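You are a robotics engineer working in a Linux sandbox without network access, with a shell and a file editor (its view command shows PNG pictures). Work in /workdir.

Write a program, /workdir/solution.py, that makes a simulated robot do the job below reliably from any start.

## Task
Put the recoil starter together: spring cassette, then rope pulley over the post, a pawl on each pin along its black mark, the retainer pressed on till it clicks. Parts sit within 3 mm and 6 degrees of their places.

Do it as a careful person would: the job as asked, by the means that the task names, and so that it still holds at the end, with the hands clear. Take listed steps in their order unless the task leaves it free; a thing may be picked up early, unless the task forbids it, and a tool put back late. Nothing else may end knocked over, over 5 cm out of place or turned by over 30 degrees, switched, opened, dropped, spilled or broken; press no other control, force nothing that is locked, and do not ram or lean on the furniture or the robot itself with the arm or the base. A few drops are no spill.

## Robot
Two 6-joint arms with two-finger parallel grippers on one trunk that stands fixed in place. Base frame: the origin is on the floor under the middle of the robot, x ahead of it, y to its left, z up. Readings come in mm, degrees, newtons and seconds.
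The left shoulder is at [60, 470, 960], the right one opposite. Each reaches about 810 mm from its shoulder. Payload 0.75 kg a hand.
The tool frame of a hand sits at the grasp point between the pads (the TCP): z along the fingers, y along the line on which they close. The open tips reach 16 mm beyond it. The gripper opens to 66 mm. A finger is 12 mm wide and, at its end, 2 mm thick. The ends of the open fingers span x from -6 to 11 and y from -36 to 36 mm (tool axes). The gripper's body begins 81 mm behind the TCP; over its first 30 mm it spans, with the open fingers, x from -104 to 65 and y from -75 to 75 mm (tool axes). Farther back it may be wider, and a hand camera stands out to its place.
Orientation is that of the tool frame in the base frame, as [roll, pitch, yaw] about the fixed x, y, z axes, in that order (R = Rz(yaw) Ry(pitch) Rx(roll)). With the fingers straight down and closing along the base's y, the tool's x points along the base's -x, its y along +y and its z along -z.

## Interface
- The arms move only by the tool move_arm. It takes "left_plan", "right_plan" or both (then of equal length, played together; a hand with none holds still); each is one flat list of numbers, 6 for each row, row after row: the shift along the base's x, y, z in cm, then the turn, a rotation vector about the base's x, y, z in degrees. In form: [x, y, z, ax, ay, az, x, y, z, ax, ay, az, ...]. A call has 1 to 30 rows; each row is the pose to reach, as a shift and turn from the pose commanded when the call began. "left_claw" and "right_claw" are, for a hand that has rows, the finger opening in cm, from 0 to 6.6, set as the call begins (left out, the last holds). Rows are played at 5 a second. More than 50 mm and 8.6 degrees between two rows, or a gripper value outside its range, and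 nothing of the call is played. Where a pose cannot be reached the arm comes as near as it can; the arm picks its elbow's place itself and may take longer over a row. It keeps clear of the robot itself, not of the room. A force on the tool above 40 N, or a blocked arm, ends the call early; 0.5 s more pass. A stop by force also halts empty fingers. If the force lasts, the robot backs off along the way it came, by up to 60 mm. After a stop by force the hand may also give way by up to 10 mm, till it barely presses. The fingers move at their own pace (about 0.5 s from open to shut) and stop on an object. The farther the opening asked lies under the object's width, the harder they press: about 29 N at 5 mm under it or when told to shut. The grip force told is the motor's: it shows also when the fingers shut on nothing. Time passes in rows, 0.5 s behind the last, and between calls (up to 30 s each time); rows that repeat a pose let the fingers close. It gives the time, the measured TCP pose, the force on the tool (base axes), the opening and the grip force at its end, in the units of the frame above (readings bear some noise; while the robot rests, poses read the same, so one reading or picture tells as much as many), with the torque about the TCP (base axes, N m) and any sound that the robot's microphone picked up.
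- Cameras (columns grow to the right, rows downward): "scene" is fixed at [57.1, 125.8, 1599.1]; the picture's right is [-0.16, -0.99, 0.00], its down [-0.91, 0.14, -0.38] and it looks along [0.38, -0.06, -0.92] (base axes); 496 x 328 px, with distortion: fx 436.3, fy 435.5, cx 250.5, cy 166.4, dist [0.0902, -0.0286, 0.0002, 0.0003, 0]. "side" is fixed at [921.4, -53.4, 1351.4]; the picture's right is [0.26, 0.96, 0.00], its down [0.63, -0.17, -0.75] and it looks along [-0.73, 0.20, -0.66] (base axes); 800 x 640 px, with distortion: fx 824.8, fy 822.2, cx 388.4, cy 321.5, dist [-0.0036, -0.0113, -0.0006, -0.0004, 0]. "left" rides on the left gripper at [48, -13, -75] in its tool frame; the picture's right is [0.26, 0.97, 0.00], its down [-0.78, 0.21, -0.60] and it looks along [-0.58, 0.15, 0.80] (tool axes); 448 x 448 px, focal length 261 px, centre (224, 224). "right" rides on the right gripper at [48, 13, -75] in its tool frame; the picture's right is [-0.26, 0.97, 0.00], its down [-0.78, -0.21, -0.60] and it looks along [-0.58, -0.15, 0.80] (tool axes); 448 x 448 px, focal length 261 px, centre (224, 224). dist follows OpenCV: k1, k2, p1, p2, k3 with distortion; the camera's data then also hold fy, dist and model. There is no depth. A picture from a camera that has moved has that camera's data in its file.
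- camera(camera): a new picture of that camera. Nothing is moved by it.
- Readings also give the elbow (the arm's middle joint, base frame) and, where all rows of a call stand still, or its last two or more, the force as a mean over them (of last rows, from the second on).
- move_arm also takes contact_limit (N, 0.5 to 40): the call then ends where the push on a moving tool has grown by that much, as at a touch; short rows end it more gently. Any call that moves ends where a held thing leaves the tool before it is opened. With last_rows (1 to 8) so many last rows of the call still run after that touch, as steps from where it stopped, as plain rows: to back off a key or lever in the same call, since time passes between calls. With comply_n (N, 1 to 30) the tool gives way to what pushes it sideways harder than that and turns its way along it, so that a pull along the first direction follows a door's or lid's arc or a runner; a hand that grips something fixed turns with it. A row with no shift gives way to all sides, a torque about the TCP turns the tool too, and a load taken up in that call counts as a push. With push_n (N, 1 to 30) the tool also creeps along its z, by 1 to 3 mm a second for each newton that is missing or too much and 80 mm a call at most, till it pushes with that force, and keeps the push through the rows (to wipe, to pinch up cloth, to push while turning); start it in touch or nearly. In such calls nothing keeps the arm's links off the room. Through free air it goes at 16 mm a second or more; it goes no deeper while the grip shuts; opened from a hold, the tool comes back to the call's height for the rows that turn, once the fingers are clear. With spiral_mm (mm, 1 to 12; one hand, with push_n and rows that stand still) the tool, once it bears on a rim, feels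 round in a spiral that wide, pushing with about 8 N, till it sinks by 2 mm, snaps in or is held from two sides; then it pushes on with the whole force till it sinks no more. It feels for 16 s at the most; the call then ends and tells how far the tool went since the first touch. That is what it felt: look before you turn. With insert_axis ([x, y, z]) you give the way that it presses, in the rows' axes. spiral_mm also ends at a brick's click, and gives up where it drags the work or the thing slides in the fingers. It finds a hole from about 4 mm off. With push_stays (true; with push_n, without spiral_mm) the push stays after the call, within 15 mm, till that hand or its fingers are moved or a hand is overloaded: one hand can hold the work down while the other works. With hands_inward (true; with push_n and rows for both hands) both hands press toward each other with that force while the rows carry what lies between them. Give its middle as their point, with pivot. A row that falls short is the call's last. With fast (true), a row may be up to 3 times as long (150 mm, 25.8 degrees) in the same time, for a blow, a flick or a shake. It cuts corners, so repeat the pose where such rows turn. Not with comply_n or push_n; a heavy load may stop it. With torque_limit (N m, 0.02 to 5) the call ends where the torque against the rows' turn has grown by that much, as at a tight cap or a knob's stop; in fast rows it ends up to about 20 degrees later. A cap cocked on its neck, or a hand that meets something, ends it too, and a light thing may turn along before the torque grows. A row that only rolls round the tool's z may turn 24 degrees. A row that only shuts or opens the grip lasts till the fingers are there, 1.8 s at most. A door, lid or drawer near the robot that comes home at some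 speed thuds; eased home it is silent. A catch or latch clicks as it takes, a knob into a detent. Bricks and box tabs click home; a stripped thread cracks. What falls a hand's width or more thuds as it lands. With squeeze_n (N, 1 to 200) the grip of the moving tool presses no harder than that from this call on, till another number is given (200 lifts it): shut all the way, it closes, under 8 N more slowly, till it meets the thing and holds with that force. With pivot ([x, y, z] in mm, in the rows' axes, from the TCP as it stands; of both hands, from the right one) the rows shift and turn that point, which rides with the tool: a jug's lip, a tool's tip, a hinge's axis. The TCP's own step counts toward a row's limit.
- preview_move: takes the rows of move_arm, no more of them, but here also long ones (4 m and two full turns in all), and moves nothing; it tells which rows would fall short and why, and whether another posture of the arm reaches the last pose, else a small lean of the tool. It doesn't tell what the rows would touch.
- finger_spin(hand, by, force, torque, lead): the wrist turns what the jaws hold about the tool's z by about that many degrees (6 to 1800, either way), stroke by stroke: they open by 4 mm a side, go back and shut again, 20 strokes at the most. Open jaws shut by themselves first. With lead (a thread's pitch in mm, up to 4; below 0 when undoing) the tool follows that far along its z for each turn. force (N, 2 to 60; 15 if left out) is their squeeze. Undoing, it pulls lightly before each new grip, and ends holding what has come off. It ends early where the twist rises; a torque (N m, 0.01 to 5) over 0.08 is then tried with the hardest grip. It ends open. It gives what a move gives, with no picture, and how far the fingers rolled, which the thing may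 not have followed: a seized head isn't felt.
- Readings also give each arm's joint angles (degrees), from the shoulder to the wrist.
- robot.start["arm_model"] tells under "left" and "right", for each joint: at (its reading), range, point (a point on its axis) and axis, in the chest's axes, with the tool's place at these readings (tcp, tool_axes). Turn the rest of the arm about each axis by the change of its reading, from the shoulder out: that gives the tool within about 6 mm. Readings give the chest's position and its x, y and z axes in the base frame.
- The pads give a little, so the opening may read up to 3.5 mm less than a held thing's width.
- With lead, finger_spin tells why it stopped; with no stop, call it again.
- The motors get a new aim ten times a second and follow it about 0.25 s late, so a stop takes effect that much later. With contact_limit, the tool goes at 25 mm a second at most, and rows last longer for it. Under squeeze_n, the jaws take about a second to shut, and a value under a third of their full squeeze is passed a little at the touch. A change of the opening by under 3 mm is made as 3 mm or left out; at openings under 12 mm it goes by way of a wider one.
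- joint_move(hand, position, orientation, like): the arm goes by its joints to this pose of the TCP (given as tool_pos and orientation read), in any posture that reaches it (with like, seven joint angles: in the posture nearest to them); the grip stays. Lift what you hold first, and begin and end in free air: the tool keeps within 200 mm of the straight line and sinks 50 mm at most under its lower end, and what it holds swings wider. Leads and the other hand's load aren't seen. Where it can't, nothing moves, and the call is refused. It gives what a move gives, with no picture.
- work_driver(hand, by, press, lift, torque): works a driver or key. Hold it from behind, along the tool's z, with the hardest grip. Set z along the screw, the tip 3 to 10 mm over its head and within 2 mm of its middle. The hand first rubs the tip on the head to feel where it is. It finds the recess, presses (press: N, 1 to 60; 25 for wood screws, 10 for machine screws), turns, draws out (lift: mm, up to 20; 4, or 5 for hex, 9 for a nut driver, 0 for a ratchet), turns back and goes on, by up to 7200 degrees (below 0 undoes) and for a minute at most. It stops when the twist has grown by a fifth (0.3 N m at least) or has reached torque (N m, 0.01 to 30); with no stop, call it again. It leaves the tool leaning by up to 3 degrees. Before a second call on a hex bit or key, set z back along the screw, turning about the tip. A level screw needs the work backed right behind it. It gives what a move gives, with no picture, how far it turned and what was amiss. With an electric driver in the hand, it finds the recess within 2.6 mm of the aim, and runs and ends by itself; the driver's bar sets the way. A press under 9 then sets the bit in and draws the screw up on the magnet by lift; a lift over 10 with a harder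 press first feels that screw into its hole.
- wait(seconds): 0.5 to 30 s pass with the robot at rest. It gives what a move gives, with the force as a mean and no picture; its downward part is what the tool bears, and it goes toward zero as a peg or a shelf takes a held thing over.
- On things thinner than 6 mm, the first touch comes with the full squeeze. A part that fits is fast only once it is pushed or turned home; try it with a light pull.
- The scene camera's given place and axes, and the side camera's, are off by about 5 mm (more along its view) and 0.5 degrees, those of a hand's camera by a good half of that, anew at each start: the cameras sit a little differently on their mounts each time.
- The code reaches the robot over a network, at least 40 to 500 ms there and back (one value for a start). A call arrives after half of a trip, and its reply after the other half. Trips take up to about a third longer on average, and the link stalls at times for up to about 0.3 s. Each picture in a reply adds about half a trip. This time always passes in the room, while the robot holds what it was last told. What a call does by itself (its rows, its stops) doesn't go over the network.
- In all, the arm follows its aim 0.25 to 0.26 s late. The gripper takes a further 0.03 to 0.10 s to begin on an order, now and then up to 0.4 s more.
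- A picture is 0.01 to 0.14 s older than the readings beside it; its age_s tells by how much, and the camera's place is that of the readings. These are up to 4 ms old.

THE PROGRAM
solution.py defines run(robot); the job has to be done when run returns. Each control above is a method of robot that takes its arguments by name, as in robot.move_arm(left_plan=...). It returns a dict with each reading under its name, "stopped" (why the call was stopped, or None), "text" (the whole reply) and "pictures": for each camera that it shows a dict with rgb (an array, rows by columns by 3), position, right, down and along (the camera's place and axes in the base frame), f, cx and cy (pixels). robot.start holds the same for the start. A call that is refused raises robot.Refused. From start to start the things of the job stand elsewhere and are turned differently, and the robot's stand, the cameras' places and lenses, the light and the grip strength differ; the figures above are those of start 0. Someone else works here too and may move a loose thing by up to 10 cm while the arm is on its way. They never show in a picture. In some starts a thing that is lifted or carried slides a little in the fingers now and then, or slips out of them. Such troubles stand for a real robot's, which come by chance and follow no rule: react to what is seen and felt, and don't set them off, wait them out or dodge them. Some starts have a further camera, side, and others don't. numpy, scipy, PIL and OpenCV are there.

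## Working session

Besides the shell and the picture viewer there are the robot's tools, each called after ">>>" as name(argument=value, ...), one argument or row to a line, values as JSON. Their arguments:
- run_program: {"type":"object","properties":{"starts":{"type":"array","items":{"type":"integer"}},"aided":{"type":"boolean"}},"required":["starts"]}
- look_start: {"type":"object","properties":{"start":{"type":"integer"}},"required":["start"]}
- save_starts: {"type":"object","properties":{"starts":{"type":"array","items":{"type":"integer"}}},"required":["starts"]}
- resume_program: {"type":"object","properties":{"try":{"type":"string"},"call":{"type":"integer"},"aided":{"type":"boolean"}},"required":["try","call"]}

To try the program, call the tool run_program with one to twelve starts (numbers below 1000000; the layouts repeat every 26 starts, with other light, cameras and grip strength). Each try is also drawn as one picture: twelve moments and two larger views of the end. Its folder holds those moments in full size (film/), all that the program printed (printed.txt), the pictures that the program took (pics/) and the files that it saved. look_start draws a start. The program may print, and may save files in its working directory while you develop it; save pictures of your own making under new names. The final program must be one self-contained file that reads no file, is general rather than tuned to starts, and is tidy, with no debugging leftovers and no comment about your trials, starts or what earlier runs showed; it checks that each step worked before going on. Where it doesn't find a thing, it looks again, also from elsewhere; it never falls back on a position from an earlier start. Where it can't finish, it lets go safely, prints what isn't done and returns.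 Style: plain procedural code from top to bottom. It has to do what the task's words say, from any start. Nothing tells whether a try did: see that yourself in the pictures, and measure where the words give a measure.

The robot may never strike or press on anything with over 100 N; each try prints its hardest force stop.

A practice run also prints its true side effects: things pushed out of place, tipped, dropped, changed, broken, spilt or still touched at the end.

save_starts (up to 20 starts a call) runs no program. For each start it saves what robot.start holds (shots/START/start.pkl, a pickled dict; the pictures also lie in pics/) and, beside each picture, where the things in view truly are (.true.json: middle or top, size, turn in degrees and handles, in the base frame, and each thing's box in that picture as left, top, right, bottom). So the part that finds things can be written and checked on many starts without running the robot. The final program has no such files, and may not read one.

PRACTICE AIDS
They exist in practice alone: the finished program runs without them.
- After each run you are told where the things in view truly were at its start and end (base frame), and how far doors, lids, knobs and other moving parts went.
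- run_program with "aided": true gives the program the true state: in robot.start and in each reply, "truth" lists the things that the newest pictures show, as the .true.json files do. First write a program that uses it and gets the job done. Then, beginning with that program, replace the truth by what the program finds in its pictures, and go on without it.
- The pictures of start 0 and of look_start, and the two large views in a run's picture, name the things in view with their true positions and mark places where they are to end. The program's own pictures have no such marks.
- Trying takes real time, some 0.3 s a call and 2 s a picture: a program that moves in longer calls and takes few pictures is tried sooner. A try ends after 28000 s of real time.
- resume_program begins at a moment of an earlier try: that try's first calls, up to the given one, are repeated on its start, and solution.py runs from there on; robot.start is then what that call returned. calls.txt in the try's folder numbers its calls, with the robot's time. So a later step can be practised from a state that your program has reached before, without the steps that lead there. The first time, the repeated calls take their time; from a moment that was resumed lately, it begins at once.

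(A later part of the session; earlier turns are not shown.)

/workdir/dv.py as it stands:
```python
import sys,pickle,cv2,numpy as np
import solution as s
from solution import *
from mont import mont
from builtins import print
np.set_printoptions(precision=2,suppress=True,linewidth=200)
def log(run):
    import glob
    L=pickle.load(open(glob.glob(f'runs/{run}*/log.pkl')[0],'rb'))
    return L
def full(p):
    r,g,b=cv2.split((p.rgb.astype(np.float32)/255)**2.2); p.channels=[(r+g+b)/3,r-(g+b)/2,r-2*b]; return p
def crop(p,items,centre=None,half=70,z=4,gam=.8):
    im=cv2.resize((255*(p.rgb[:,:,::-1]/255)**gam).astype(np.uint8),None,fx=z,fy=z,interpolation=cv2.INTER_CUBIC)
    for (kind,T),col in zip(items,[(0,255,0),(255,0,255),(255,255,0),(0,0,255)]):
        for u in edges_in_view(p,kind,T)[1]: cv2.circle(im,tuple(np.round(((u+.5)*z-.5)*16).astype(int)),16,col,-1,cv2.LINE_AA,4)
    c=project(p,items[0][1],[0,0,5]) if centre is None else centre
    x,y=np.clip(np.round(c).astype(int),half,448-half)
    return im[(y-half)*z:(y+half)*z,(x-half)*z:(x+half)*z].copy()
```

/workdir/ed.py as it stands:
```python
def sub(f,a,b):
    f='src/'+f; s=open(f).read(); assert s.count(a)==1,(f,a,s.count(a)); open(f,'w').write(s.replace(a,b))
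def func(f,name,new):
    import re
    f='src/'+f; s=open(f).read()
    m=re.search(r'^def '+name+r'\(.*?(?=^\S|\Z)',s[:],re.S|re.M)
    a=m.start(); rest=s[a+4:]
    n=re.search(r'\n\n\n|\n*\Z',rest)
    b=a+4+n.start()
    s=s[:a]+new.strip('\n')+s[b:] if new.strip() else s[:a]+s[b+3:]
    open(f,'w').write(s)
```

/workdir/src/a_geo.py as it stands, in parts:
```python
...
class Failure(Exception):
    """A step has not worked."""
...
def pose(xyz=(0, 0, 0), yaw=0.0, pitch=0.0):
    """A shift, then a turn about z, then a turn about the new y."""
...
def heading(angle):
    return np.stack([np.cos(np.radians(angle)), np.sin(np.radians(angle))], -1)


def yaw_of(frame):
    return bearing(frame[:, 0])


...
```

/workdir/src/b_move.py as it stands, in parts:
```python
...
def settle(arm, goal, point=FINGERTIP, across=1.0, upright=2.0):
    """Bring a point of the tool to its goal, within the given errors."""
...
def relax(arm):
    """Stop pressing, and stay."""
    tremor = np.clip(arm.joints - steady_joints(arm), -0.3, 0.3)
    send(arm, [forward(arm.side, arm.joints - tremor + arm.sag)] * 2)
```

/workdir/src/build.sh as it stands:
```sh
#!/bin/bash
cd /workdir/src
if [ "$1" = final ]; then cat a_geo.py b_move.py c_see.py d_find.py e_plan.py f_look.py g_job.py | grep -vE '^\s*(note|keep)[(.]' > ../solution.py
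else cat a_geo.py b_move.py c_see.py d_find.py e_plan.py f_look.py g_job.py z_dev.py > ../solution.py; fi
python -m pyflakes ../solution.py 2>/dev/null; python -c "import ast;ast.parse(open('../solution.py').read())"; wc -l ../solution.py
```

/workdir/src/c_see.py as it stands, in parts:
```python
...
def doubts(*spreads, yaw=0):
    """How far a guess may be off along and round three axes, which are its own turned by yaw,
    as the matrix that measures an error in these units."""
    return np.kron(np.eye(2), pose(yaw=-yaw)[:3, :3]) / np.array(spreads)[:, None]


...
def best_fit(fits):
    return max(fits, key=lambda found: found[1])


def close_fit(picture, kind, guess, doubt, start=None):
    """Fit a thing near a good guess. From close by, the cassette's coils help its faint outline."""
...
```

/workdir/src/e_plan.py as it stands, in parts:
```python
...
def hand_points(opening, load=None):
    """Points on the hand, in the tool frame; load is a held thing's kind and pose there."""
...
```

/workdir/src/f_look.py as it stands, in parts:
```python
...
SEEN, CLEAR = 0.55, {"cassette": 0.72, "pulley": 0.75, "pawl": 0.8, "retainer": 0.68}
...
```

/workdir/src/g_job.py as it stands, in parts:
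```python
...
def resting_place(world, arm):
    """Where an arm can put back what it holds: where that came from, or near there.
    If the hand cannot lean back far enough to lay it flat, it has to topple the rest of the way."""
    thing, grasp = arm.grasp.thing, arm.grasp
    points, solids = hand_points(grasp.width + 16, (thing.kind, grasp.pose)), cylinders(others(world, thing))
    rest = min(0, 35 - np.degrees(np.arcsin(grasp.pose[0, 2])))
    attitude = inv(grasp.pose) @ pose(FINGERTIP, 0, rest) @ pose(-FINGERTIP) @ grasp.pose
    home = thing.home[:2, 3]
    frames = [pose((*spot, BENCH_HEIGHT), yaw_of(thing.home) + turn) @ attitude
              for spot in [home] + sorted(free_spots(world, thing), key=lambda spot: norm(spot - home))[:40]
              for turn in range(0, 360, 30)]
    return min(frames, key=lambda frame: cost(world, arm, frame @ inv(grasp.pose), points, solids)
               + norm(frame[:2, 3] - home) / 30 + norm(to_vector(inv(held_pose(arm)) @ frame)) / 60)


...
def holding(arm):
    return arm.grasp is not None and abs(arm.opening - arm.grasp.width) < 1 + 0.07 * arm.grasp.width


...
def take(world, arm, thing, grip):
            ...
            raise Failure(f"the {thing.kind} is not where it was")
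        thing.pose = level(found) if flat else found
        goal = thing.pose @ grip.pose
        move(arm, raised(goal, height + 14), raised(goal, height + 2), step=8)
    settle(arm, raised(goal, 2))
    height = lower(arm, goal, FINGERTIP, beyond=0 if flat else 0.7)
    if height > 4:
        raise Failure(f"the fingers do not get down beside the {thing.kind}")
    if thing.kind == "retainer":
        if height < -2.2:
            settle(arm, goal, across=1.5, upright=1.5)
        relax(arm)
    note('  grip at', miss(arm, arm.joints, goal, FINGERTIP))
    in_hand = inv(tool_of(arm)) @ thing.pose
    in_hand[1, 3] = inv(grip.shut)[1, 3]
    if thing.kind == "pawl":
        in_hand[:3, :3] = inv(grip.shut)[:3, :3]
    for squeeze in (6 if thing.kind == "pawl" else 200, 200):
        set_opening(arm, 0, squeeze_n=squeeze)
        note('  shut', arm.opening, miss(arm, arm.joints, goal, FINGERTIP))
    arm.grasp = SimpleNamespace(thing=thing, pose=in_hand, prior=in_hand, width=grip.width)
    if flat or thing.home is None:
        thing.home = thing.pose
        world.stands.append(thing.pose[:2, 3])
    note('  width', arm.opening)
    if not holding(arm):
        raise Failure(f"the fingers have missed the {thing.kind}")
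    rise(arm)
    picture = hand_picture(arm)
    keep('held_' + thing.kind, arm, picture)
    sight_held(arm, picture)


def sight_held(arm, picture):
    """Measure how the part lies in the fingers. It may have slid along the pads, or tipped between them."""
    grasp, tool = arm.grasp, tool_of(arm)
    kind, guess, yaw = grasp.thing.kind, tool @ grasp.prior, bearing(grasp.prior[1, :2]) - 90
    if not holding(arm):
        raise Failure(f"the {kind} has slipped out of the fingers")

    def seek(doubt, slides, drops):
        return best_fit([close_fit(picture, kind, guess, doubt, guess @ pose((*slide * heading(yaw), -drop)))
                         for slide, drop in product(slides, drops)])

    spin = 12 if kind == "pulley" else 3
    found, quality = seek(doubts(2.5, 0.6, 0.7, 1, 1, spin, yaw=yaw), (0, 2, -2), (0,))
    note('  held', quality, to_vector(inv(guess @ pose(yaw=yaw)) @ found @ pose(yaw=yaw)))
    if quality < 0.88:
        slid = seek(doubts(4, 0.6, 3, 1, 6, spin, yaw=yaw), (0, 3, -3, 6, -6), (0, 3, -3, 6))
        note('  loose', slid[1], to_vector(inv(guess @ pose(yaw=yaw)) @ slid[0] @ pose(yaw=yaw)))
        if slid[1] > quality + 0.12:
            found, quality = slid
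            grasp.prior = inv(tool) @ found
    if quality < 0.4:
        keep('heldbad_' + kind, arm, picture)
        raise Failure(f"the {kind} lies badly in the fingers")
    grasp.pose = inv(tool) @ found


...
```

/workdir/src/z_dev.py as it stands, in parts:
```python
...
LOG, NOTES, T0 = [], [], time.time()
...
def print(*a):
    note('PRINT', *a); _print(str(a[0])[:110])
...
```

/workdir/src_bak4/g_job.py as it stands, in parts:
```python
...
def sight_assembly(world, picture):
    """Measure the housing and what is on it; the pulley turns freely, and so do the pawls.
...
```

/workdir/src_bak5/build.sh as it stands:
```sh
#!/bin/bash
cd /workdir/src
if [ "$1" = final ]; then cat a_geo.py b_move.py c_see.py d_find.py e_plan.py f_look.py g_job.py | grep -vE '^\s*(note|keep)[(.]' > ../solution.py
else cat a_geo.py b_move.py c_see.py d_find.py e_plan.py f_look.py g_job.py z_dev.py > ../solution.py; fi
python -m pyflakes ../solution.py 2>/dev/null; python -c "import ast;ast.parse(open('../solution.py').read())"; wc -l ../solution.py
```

```bash
cd /workdir; cat > _e.py <<'EOF'
from ed import *
sub('g_job.py','''    def seek(doubt, slides, drops):
        return best_fit([close_fit(picture, kind, guess, doubt, guess @ pose((*slide * heading(yaw), -drop)))
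                         for slide, drop in product(slides, drops)])

    spin = 12 if kind == "pulley" else 3
    found, quality = seek(doubts(2.5, 0.6, 0.7, 1, 1, spin, yaw=yaw), (0, 2, -2), (0,))
''','''    def seek(doubt, slides, drops=(0,), spins=(0,)):
        return best_fit([close_fit(picture, kind, guess, doubt, guess @ pose((*slide * heading(yaw), -drop), spin))
                         for slide, drop, spin in product(slides, drops, spins)])

    found, quality = seek(doubts(2.5, 0.6, 0.7, 1, 1, 12 if kind == "pulley" else 3, yaw=yaw), (0, 2, -2))
''')
sub('g_job.py','''        slid = seek(doubts(4, 0.6, 3, 1, 6, spin, yaw=yaw), (0, 3, -3, 6, -6), (0, 3, -3, 6))
''','''        slid = seek(doubts(4, 0.6, 3, 1, 6, 12, yaw=yaw), (0, 3, -3, 6, -6), (0, 3, -3, 6),
                    (0, 15, -15) if kind == "pawl" else (0,))
''')
sub('g_job.py','''    if quality < 0.4:
''','''    if quality < CLEAR[kind] - 0.25:
''')
sub('g_job.py','''It may have slid along the pads, or tipped between them."""''','''It may have slid along the pads, or turned between them."""''')
sub('g_job.py','''    sight_held(arm, picture)
    sight_assembly(world, behind''','''    sight_held(arm, picture)
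    if kind == "pawl" and abs(yaw_of(arm.grasp.grip.shut @ arm.grasp.pose)) > 9:
        raise Failure("the pawl has turned in the fingers")
    sight_assembly(world, behind''')
sub('g_job.py','prior=in_hand, width=grip.width)','prior=in_hand, grip=grip)')
sub('g_job.py','''    return arm.grasp is not None and abs(arm.opening - arm.grasp.width) < 1 + 0.07 * arm.grasp.width''','''    return arm.grasp is not None and abs(arm.opening - arm.grasp.grip.width) < 1 + 0.07 * arm.grasp.grip.width''')
sub('g_job.py','hand_points(grasp.width + 16,','hand_points(arm.opening + 16,')
sub('g_job.py','''    if thing.kind == "retainer":
        if height < -2.2:
            settle(arm, goal, across=1.5, upright=1.5)
        relax(arm)
''','''    if thing.kind == "retainer" and height < -2.2:
        settle(arm, goal, across=1.5, upright=1.5)
    if thing.kind == "retainer" or height > 1:
        relax(arm)
''')
EOF
python _e.py; src/build.sh; grep -n "grasp.width" src/*.py; cat > _t.py <<'EOF'
from dv import *
for run,idx in (('042',(8,9,11,13,20)),('040',(29,35,3)),('033_start66',(42,)),('036_start70',(41,)),('038_start111',(27,)),('038_start109',(48,34))):
    L=log(run)
    for i in idx:
        name,side,p,tool,op,prior,w=L[i]; w=pickle.loads(w); arm=[a for a in w.arms if a.side==side][0]
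        if not arm.grasp: continue
        arm.grasp.grip=SimpleNamespace(width=arm.grasp.width); s.NOTES.clear(); p0=arm.grasp.prior
        try: sight_held(arm,full(p))
        except Failure as e: print(e)
        print(run,i,name,s.NOTES,round(yaw_of(inv(p0)@arm.grasp.pose)))
EOF
python _t.py | tr -s ' '
```

```text
1880 ../solution.py
042 8 held_pawl [' held 0.5 [ 1.67 -0.5 0.13 0.2 0.01 -0.71]', ' loose 0.95 [ 1.23 -0.37 0.78 0.14 0.21 -17.1 ]'] -17
042 9 aim_pawl [' held 0.46 [ 1.68 -0.49 0.1 0.08 -0.08 -1.12]', ' loose 0.85 [ 1.56 -0.47 0.39 -0.11 -0.63 -16.98]'] -17
042 11 aim_pawl [' held 0.46 [ 1.59 -0.44 0.24 0.22 -0.12 -1.74]', ' loose 0.91 [ 1.23 -0.4 0.76 -0.09 0.23 -17.42]'] -17
042 13 aim_pawl [' held 0.47 [ 1.78 -0.49 0.04 0.09 -0.13 -4.91]', ' loose 0.85 [ 1.04 -0.41 1. -0.28 0.84 -17.73]'] -18
040 29 held_pawl [' held 0.59 [ 0.33 -0.19 0.05 0.14 0.38 0.26]', ' loose 1.0 [ 0.21 -0.18 0.07 0.45 1.33 18.47]'] 18
040 35 aim_pawl [' held 0.68 [ 2.83 -0.5 0.04 0.26 0.62 0.32]', ' loose 0.68 [ 1.99 -0.44 1.17 0.05 2.77 0.3 ]'] 0
040 3 held_pawl [' held 0.73 [-0.25 -0.37 0.11 0.09 -0.17 0.56]', ' loose 0.75 [-0.24 -0.36 0.41 0.08 0.03 0.64]'] 1
033_start66 42 held_pawl [' held 0.57 [-1.33 -0.07 -0.1 -0.15 0.1 0.85]', ' loose 0.98 [-2. 0.14 0.4 0.54 0.41 8.56]'] 9
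036_start70 41 held_pawl [' held 0.67 [ 1.02 -0.13 0.29 -0.06 0.02 -1.29]', ' loose 0.73 [ 0.75 -0.22 0.85 -0.03 -0.43 -17.55]'] -1
038_start111 27 held_pawl [' held 0.7 [ 0.93 -0.17 0.23 -0.01 -0.24 0.5 ]', ' loose 0.8 [ 0.33 -0.39 1.45 -0.03 1.02 0.89]'] 0
038_start109 48 held_pawl [' held 0.72 [ 0.08 0.44 0.75 -0.02 -0.32 0.07]', ' loose 0.84 [-0.23 0.24 1.28 -0.08 -4.44 -0.46]'] 0
038_start109 34 aim_pawl [' held 0.73 [-0.9 0.58 0.34 0.38 0.09 -1.31]', ' loose 0.83 [-1.69 0.55 1.11 0.21 3.82 -0.67]'] -1
```

```bash
cd /workdir && cat drops.txt; cat resume.txt 2>/dev/null; ls; src/build.sh && wc -l solution.py src/*.py && cat src/build.sh
```

```text
040_start108/w_edge_181.pkl
_e.py
_t.py
a.txt
b.txt
base_dev.py
calib1.py
calib2.py
calib3.py
calib4.py
calib5.py
calib6.py
calib7.py
col_dev.py
d1.txt
d2.txt
drops.txt
dry.py
dv.py
e1.py
e2.py
ed.py
errs.pkl
h.txt
lib_dev.py
mont.py
obs6.pkl
old_solution.py
pics
plan_dev.py
q.sh
r.sh
resume.txt
runs
shots
solution.py
src
src_bak1
src_bak2
src_bak3
src_bak4
src_bak5
start0
summary.txt
sv.py
t1.py
t2.py
t_b.py
t_c.py
t_cam.py
t_clut.py
t_d.py
t_e.py
t_find.py
t_find2.py
t_fr.py
t_g.py
t_h.py
t_m.py
t_mask.py
t_mount.py
t_mv.py
t_o.py
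t_p.py
t_pin.py
t_s.py
v1.py
v2.py
v3.py
v4.py
v5.py
v6.py
viewlog.py
vis_dev.py
vlog.py
1880 ../solution.py
  1880 solution.py
   127 src/a_geo.py
   175 src/b_move.py
   304 src/c_see.py
   121 src/d_find.py
   135 src/e_plan.py
   401 src/f_look.py
   525 src/g_job.py
   108 src/x_exp1.py
    17 src/x_exp2.py
    15 src/x_exp3.py
    35 src/x_exp4.py
    30 src/x_exp5.py
    92 src/z_dev.py
  3965 total
#!/bin/bash
cd /workdir/src
if [ "$1" = final ]; then cat a_geo.py b_move.py c_see.py d_find.py e_plan.py f_look.py g_job.py | grep -vE '^\s*(note|keep)[(.]' > ../solution.py
else cat a_geo.py b_move.py c_see.py d_find.py e_plan.py f_look.py g_job.py z_dev.py > ../solution.py; fi
python -m pyflakes ../solution.py 2>/dev/null; python -c "import ast;ast.parse(open('../solution.py').read())"; wc -l ../solution.py
```

```bash
cd /workdir && cat src/a_geo.py src/b_move.py
```

```text
"""Assemble a recoil starter: spring cassette, rope pulley, two pawls, retainer.

Poses are 4x4 matrices in the base frame, lengths are in mm, angles in degrees.
A part's frame stands on its underside, on the axis of its hole.
"""
from itertools import product
from types import SimpleNamespace

import cv2
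import numpy as np
from numpy.linalg import inv, norm
from scipy.optimize import least_squares
from scipy.spatial.transform import Rotation

# ------------------------------------------------------------------ the robot

SHOULDER = {"left": np.array([60.0, 470, 960]), "right": np.array([60.0, -470, 960])}
UPPER_ARM, FOREARM, HAND = (59.55, 0, 300), 300.0, 199.7
WRIST_REACH = 592.0
WORK_RANGE = np.array([(-165, -95, 30, -70, 14, -165), (165, 69, 165, 70, 116, 165)])
FULL_RANGE = np.array([(-172, -100, 20, -85, 8, -173), (172, 69.5, 172, 85, 122, 173)])
MOST_SAG = np.array([1.2, 3, 3.5, 5, 4, 5])
FRICTION = np.array([0.30, 0.90, 0.35, 0, 0, 0])            # a moving joint trails by this
GIVE = np.array([0.08, 0.012, 0.014, 0.3, 0.09, 0.3])       # how soft the joints are
FINGERTIP = np.array([3.3, 0, 16.3])                        # between the tips, tool frame
WIDE_OPEN = 66.0


class Failure(Exception):
    """A step has not worked."""


def attempt(step, *arguments):
    """Whether a step has worked; if not, the reason is printed."""
    try:
        step(*arguments)
        return True
    except (Failure, arguments[0].robot.Refused) as trouble:
        print(f"Trouble: {trouble}.")
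        return False


# ------------------------------------------------------------------ geometry

def pose(xyz=(0, 0, 0), yaw=0.0, pitch=0.0):
    """A shift, then a turn about z, then a turn about the new y."""
    a, b = np.radians(yaw), np.radians(pitch)
    ca, sa, cb, sb = np.cos(a), np.sin(a), np.cos(b), np.sin(b)
    return np.array([[ca * cb, -sa, ca * sb, xyz[0]],
                     [sa * cb, ca, sa * sb, xyz[1]],
                     [-sb, 0, cb, xyz[2]],
                     [0, 0, 0, 1]])


def rigid(rotation, position):
    result = np.eye(4)
    result[:3, :3], result[:3, 3] = rotation, position
    return result


def from_vector(vector):
    """The pose of six numbers: a shift and a rotation vector."""
    return rigid(Rotation.from_rotvec(vector[3:], degrees=True).as_matrix(), vector[:3])


def to_vector(frame):
    return np.r_[frame[:3, 3], Rotation.from_matrix(frame[:3, :3]).as_rotvec(degrees=True)]


def carry_points(frame, points):
    return np.asarray(points) @ frame[:3, :3].T + frame[:3, 3]


def raised(frame, height):
    return pose((0, 0, height)) @ frame


def wrap(angle):
    return (angle + 180) % 360 - 180


def bearing(vector):
    return np.degrees(np.arctan2(vector[1], vector[0]))


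def heading(angle):
    return np.stack([np.cos(np.radians(angle)), np.sin(np.radians(angle))], -1)


def yaw_of(frame):
    return bearing(frame[:, 0])


def lean_of(frame):
    return np.degrees(np.arccos(np.clip(frame[2, 2], -1, 1)))


def level(frame, height=0.0):
    """The frame set upright, turned about the point of its axis at this height."""
    return pose(carry_points(frame, (0, 0, height)) - (0, 0, height), yaw_of(frame))


def apart(first, second):
    """Distance of two frames, seen from above."""
    return norm(first[:2, 3] - second[:2, 3])


def forward(side, q):
    """Tool pose for waist, shoulder, elbow, forearm roll, wrist pitch and wrist roll."""
    return (pose(SHOULDER[side], q[0], q[1]) @ pose(UPPER_ARM, 0, q[2])
            @ pose((0, 0, FOREARM), q[3], q[4]) @ pose((0, 0, HAND), q[5]))


def backward(side, tool):
    """Joint angles for a tool pose; beyond reach the elbow comes out straight."""
    wrist = tool[:3, 3] - HAND * tool[:3, 2] - SHOULDER[side]
    upper, crank = norm(UPPER_ARM), np.arctan2(UPPER_ARM[0], UPPER_ARM[2])
    cosine = (wrist @ wrist - upper ** 2 - FOREARM ** 2) / (2 * upper * FOREARM)
    bend = np.arccos(np.clip(cosine, -1, 1))
    lift = (np.arctan2(norm(wrist[:2]), wrist[2]) - crank
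            - np.arctan2(FOREARM * np.sin(bend), upper + FOREARM * np.cos(bend)))
    waist, shoulder, elbow = bearing(wrist), np.degrees(lift), np.degrees(bend + crank)
    rest = pose(yaw=waist, pitch=shoulder + elbow)[:3, :3].T @ tool[:3, :3]
    return np.array([waist, shoulder, elbow, bearing(rest[:, 2]), lean_of(rest),
                     bearing((-rest[2, 0], rest[2, 1]))])


# ------------------------------------------------------------------ moving an arm

def new_arm(robot, side):
    """An arm's state. offsets: true minus read joint angles; sag: commanded minus read;
    base: the shift that makes its measurements agree with the other arm's."""
    arm = SimpleNamespace(robot=robot, side=side, offsets=np.zeros(6), base=np.eye(4), sag=np.zeros(6), rests=1,
                          calibrated=False, parked=False, grasp=None, clicked=False)
    take_reading(arm, robot.start)
    arm.command = forward(side, arm.joints)
    arm.mount = arm.given_mount = inv(arm.command) @ prepare(robot.start["pictures"][side]).camera
    return arm


def take_reading(arm, reply):
    turn = Rotation.from_euler("xyz", reply[arm.side + "_orientation"], degrees=True)
    arm.joints = backward(arm.side, rigid(turn.as_matrix(), reply[arm.side + "_tool_pos"]))
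    arm.opening = reply[arm.side + "_gripper_width"]
    sounds = reply.get("text", "").partition("heard")[2]
    arm.clicked |= "snap" in sounds or "click" in sounds
    arm.reply = reply


def steady_joints(arm):
    """The joint readings without the wrist's tremor round its command."""
    return np.r_[arm.joints[:3], (backward(arm.side, arm.command) - arm.sag)[3:]]


def tool_at(arm, q):
    """Where the tool truly is when the joints read so."""
    return arm.base @ forward(arm.side, q + arm.offsets)


def tool_of(arm):
    return tool_at(arm, arm.joints)


def joints_for(arm, tool):
    """What the joints read when the tool truly has this pose."""
    return backward(arm.side, inv(arm.base) @ tool) - arm.offsets


def send(arm, commands, **options):
    """Play commanded poses, in calls of at most 30 rows."""
    for first in range(0, len(commands), 30):
        rows, batch = [], commands[first:first + 30]
        for command in batch:
            turn = Rotation.from_matrix(command[:3, :3] @ arm.command[:3, :3].T)
            rows += [*(command[:3, 3] - arm.command[:3, 3]) / 10, *turn.as_rotvec(degrees=True)]
        reply = arm.robot.move_arm(**{arm.side + "_plan": [float(v) for v in rows]}, **options)
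        take_reading(arm, reply)
        arm.command = batch[-1]
        if reply["stopped"] or "out of reach" in reply["text"]:
            hold_still(arm)
            raise Failure(f"the {arm.side} arm was stopped: {reply['stopped'] or 'out of reach'}")


def hold_still(arm):
    """A stop leaves the commanded pose unknown: command the arm anew to stay where it is."""
    arm.command = forward(arm.side, np.clip(arm.joints + arm.sag, *FULL_RANGE))
    turn = Rotation.from_matrix(arm.command[:3, :3]).as_euler("xyz", degrees=True)
    take_reading(arm, arm.robot.joint_move(hand=arm.side, position=arm.command[:3, 3].tolist(),
                                           orientation=turn.tolist(), like=arm.reply[arm.side + "_joint angles"]))


def follow(arm, path, free=True):
    """Run through joint angles, leading each joint by its friction and its sag.
    In free air, the sag is learnt anew from where the joints come to rest."""
    start = last = arm.joints
    way, commands = np.zeros(6), [arm.command]
    for q in path:
        moving = np.abs(q - last) > 0.04
        way, last = np.where(moving, np.sign(q - last), way), np.where(moving, q, last)
        command = forward(arm.side, np.clip(q + arm.sag + way * FRICTION, *FULL_RANGE))
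        change = to_vector(inv(commands[-1]) @ command)
        rows = int(max(norm(change[:3]) / 45, norm(change[3:]) / 8)) + 1
        commands += [commands[-1] @ from_vector(change * (k + 1) / rows) for k in range(rows)]
    send(arm, commands[1:])
    note.moves.append((arm.side, start, path, way, backward(arm.side, arm.command), arm.joints, free))
    if free:
        if norm((tool_of(arm) - tool_at(arm, path[-1]))[:3, 3]) > 35:
            hold_still(arm)
            raise Failure(f"the {arm.side} arm has fallen short")
        arm.rests = 1 if np.abs(last - start).max() > 4 else min(arm.rests + 1, 4)
        trust = np.r_[(way[:3] != 0) * max(0.7, 1 / arm.rests), [1 / arm.rests] * 3]
        arm.sag += trust * (backward(arm.side, arm.command) - arm.joints - way * FRICTION - arm.sag)
        arm.sag = arm.sag.clip(-MOST_SAG, MOST_SAG)


def line(side, start, goal, step=30.0):
    """Tool poses from start to goal. The wrist goes straight and the hand turns the way
    that its roll joint allows; the steps are short at both ends."""
    ends = []
    for tool in (start, goal):
        wrist = tool[:3, 3] - HAND * tool[:3, 2]
        angles = Rotation.from_matrix(tool[:3, :3] * [-1, 1, -1]).as_euler("ZYX", degrees=True)
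        waist = bearing(wrist - SHOULDER[side])
        ends.append(np.r_[wrist[:2], tool[2, 3], waist + wrap(angles[0] - waist), angles[1:]])
    change = ends[1] - ends[0]
    count = int(1.5 * max(norm(change[:3]), 5 * norm(change[3:])) / step) + 2
    shares = (1 - np.cos(np.pi * np.arange(1, count + 1) / count)) / 2
    states = ends[0] + np.outer(shares, change)
    turns = Rotation.from_euler("ZYX", states[:, 3:], degrees=True).as_matrix() * [-1, 1, -1]
    return [rigid(turn, (*(state[:2] + HAND * turn[:2, 2]), state[2]))
            for state, turn in zip(states, turns)]


def move(arm, *goals, step=30.0, free=True):
    """Go through true tool poses in straight lines."""
    stops = [tool_of(arm), *goals]
    tools = [tool for a, b in zip(stops, stops[1:]) for tool in line(arm.side, a, b, step)]
    follow(arm, [joints_for(arm, tool) for tool in tools], free)


def set_opening(arm, opening, **options):
    send(arm, [arm.command] * 3, **{arm.side + "_claw": float(opening) / 10}, **options)


def miss(arm, q, goal, point):
    """By how much a point of the tool and the tool's turn miss the goal at these joints."""
    tool = tool_at(arm, q)
    turn = Rotation.from_matrix(goal[:3, :3] @ tool[:3, :3].T).as_rotvec(degrees=True)
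    return np.r_[carry_points(goal, point) - carry_points(tool, point), turn]


def effects(arm, q, point):
    """What a degree of each joint does to a point of the tool and to the tool's turn."""
    return -np.array([miss(arm, q + unit, tool_at(arm, q), point) for unit in np.eye(6)]).T


def step_toward(arm, goal, point, across, upright):
    """Joint angles that take a point of the tool to its goal nearby. The three big joints move in
    jerks, so only those are used that are worth moving, given the errors allowed across and upright."""
    q, scale, options = steady_joints(arm), np.array([across, across, upright, 1.2, 1.2, 1.5]), []
    error, effect = miss(arm, q, goal, point) / scale, effects(arm, q, point) / scale[:, None]
    for big in product((False, True), repeat=3):
        used, change = np.array([*big, True, True, True]), np.zeros(6)
        change[used] = np.linalg.lstsq(effect[:, used], error, rcond=None)[0]
        options.append((norm(error - effect @ change) ** 2 + norm(0.1 * effect[:, :3] * big) ** 2, change))
    return q + min(options, key=lambda option: option[0])[1]


def settle(arm, goal, point=FINGERTIP, across=1.0, upright=2.0):
    """Bring a point of the tool to its goal, within the given errors."""
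    for _ in range(8):
        error = miss(arm, steady_joints(arm), goal, point)
        if arm.rests > 2 and norm(error[:2]) < across and abs(error[2]) < upright and norm(error[3:]) < 2.2:
            return
        follow(arm, [step_toward(arm, goal, point, across, upright)])
    note('  UNSETTLED', miss(arm, arm.joints, goal, point))
    if norm(miss(arm, arm.joints, goal, point)[:3]) > 6:
        raise Failure(f"the {arm.side} hand does not get to its goal")


def lower(arm, goal, point, beyond, entry=0.0):
    """Let a point of the tool straight down until it is so far beyond its goal, or is held up.
    The shoulder sinks in jerks, so the other joints are set for the height of entry, where
    the aim has to be exact. Gives the height at which the point is left over the goal."""
    height = wanted = -miss(arm, arm.joints, goal, point)[2]
    while height > 0.6 - beyond and wanted > height - 7:
        wanted -= np.clip(height + beyond, 1, 3)
        exact = max(entry, height - 5) if height > entry - 1.5 else max(0, height - 1.5)
        q = step_toward(arm, raised(goal, exact), point, 0.5, 1.0)
        q[1] += (wanted + miss(arm, q, goal, point)[2]) / effects(arm, q, point)[2, 1]
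        follow(arm, [q], free=False)
        height = -miss(arm, arm.joints, goal, point)[2]
        note('    z', wanted, -miss(arm, arm.joints, goal, point)[:3], arm.reply[arm.side + '_force'], arm.opening)
    return height


def relax(arm):
    """Stop pressing, and stay."""
    tremor = np.clip(arm.joints - steady_joints(arm), -0.3, 0.3)
    send(arm, [forward(arm.side, arm.joints - tremor + arm.sag)] * 2)
```

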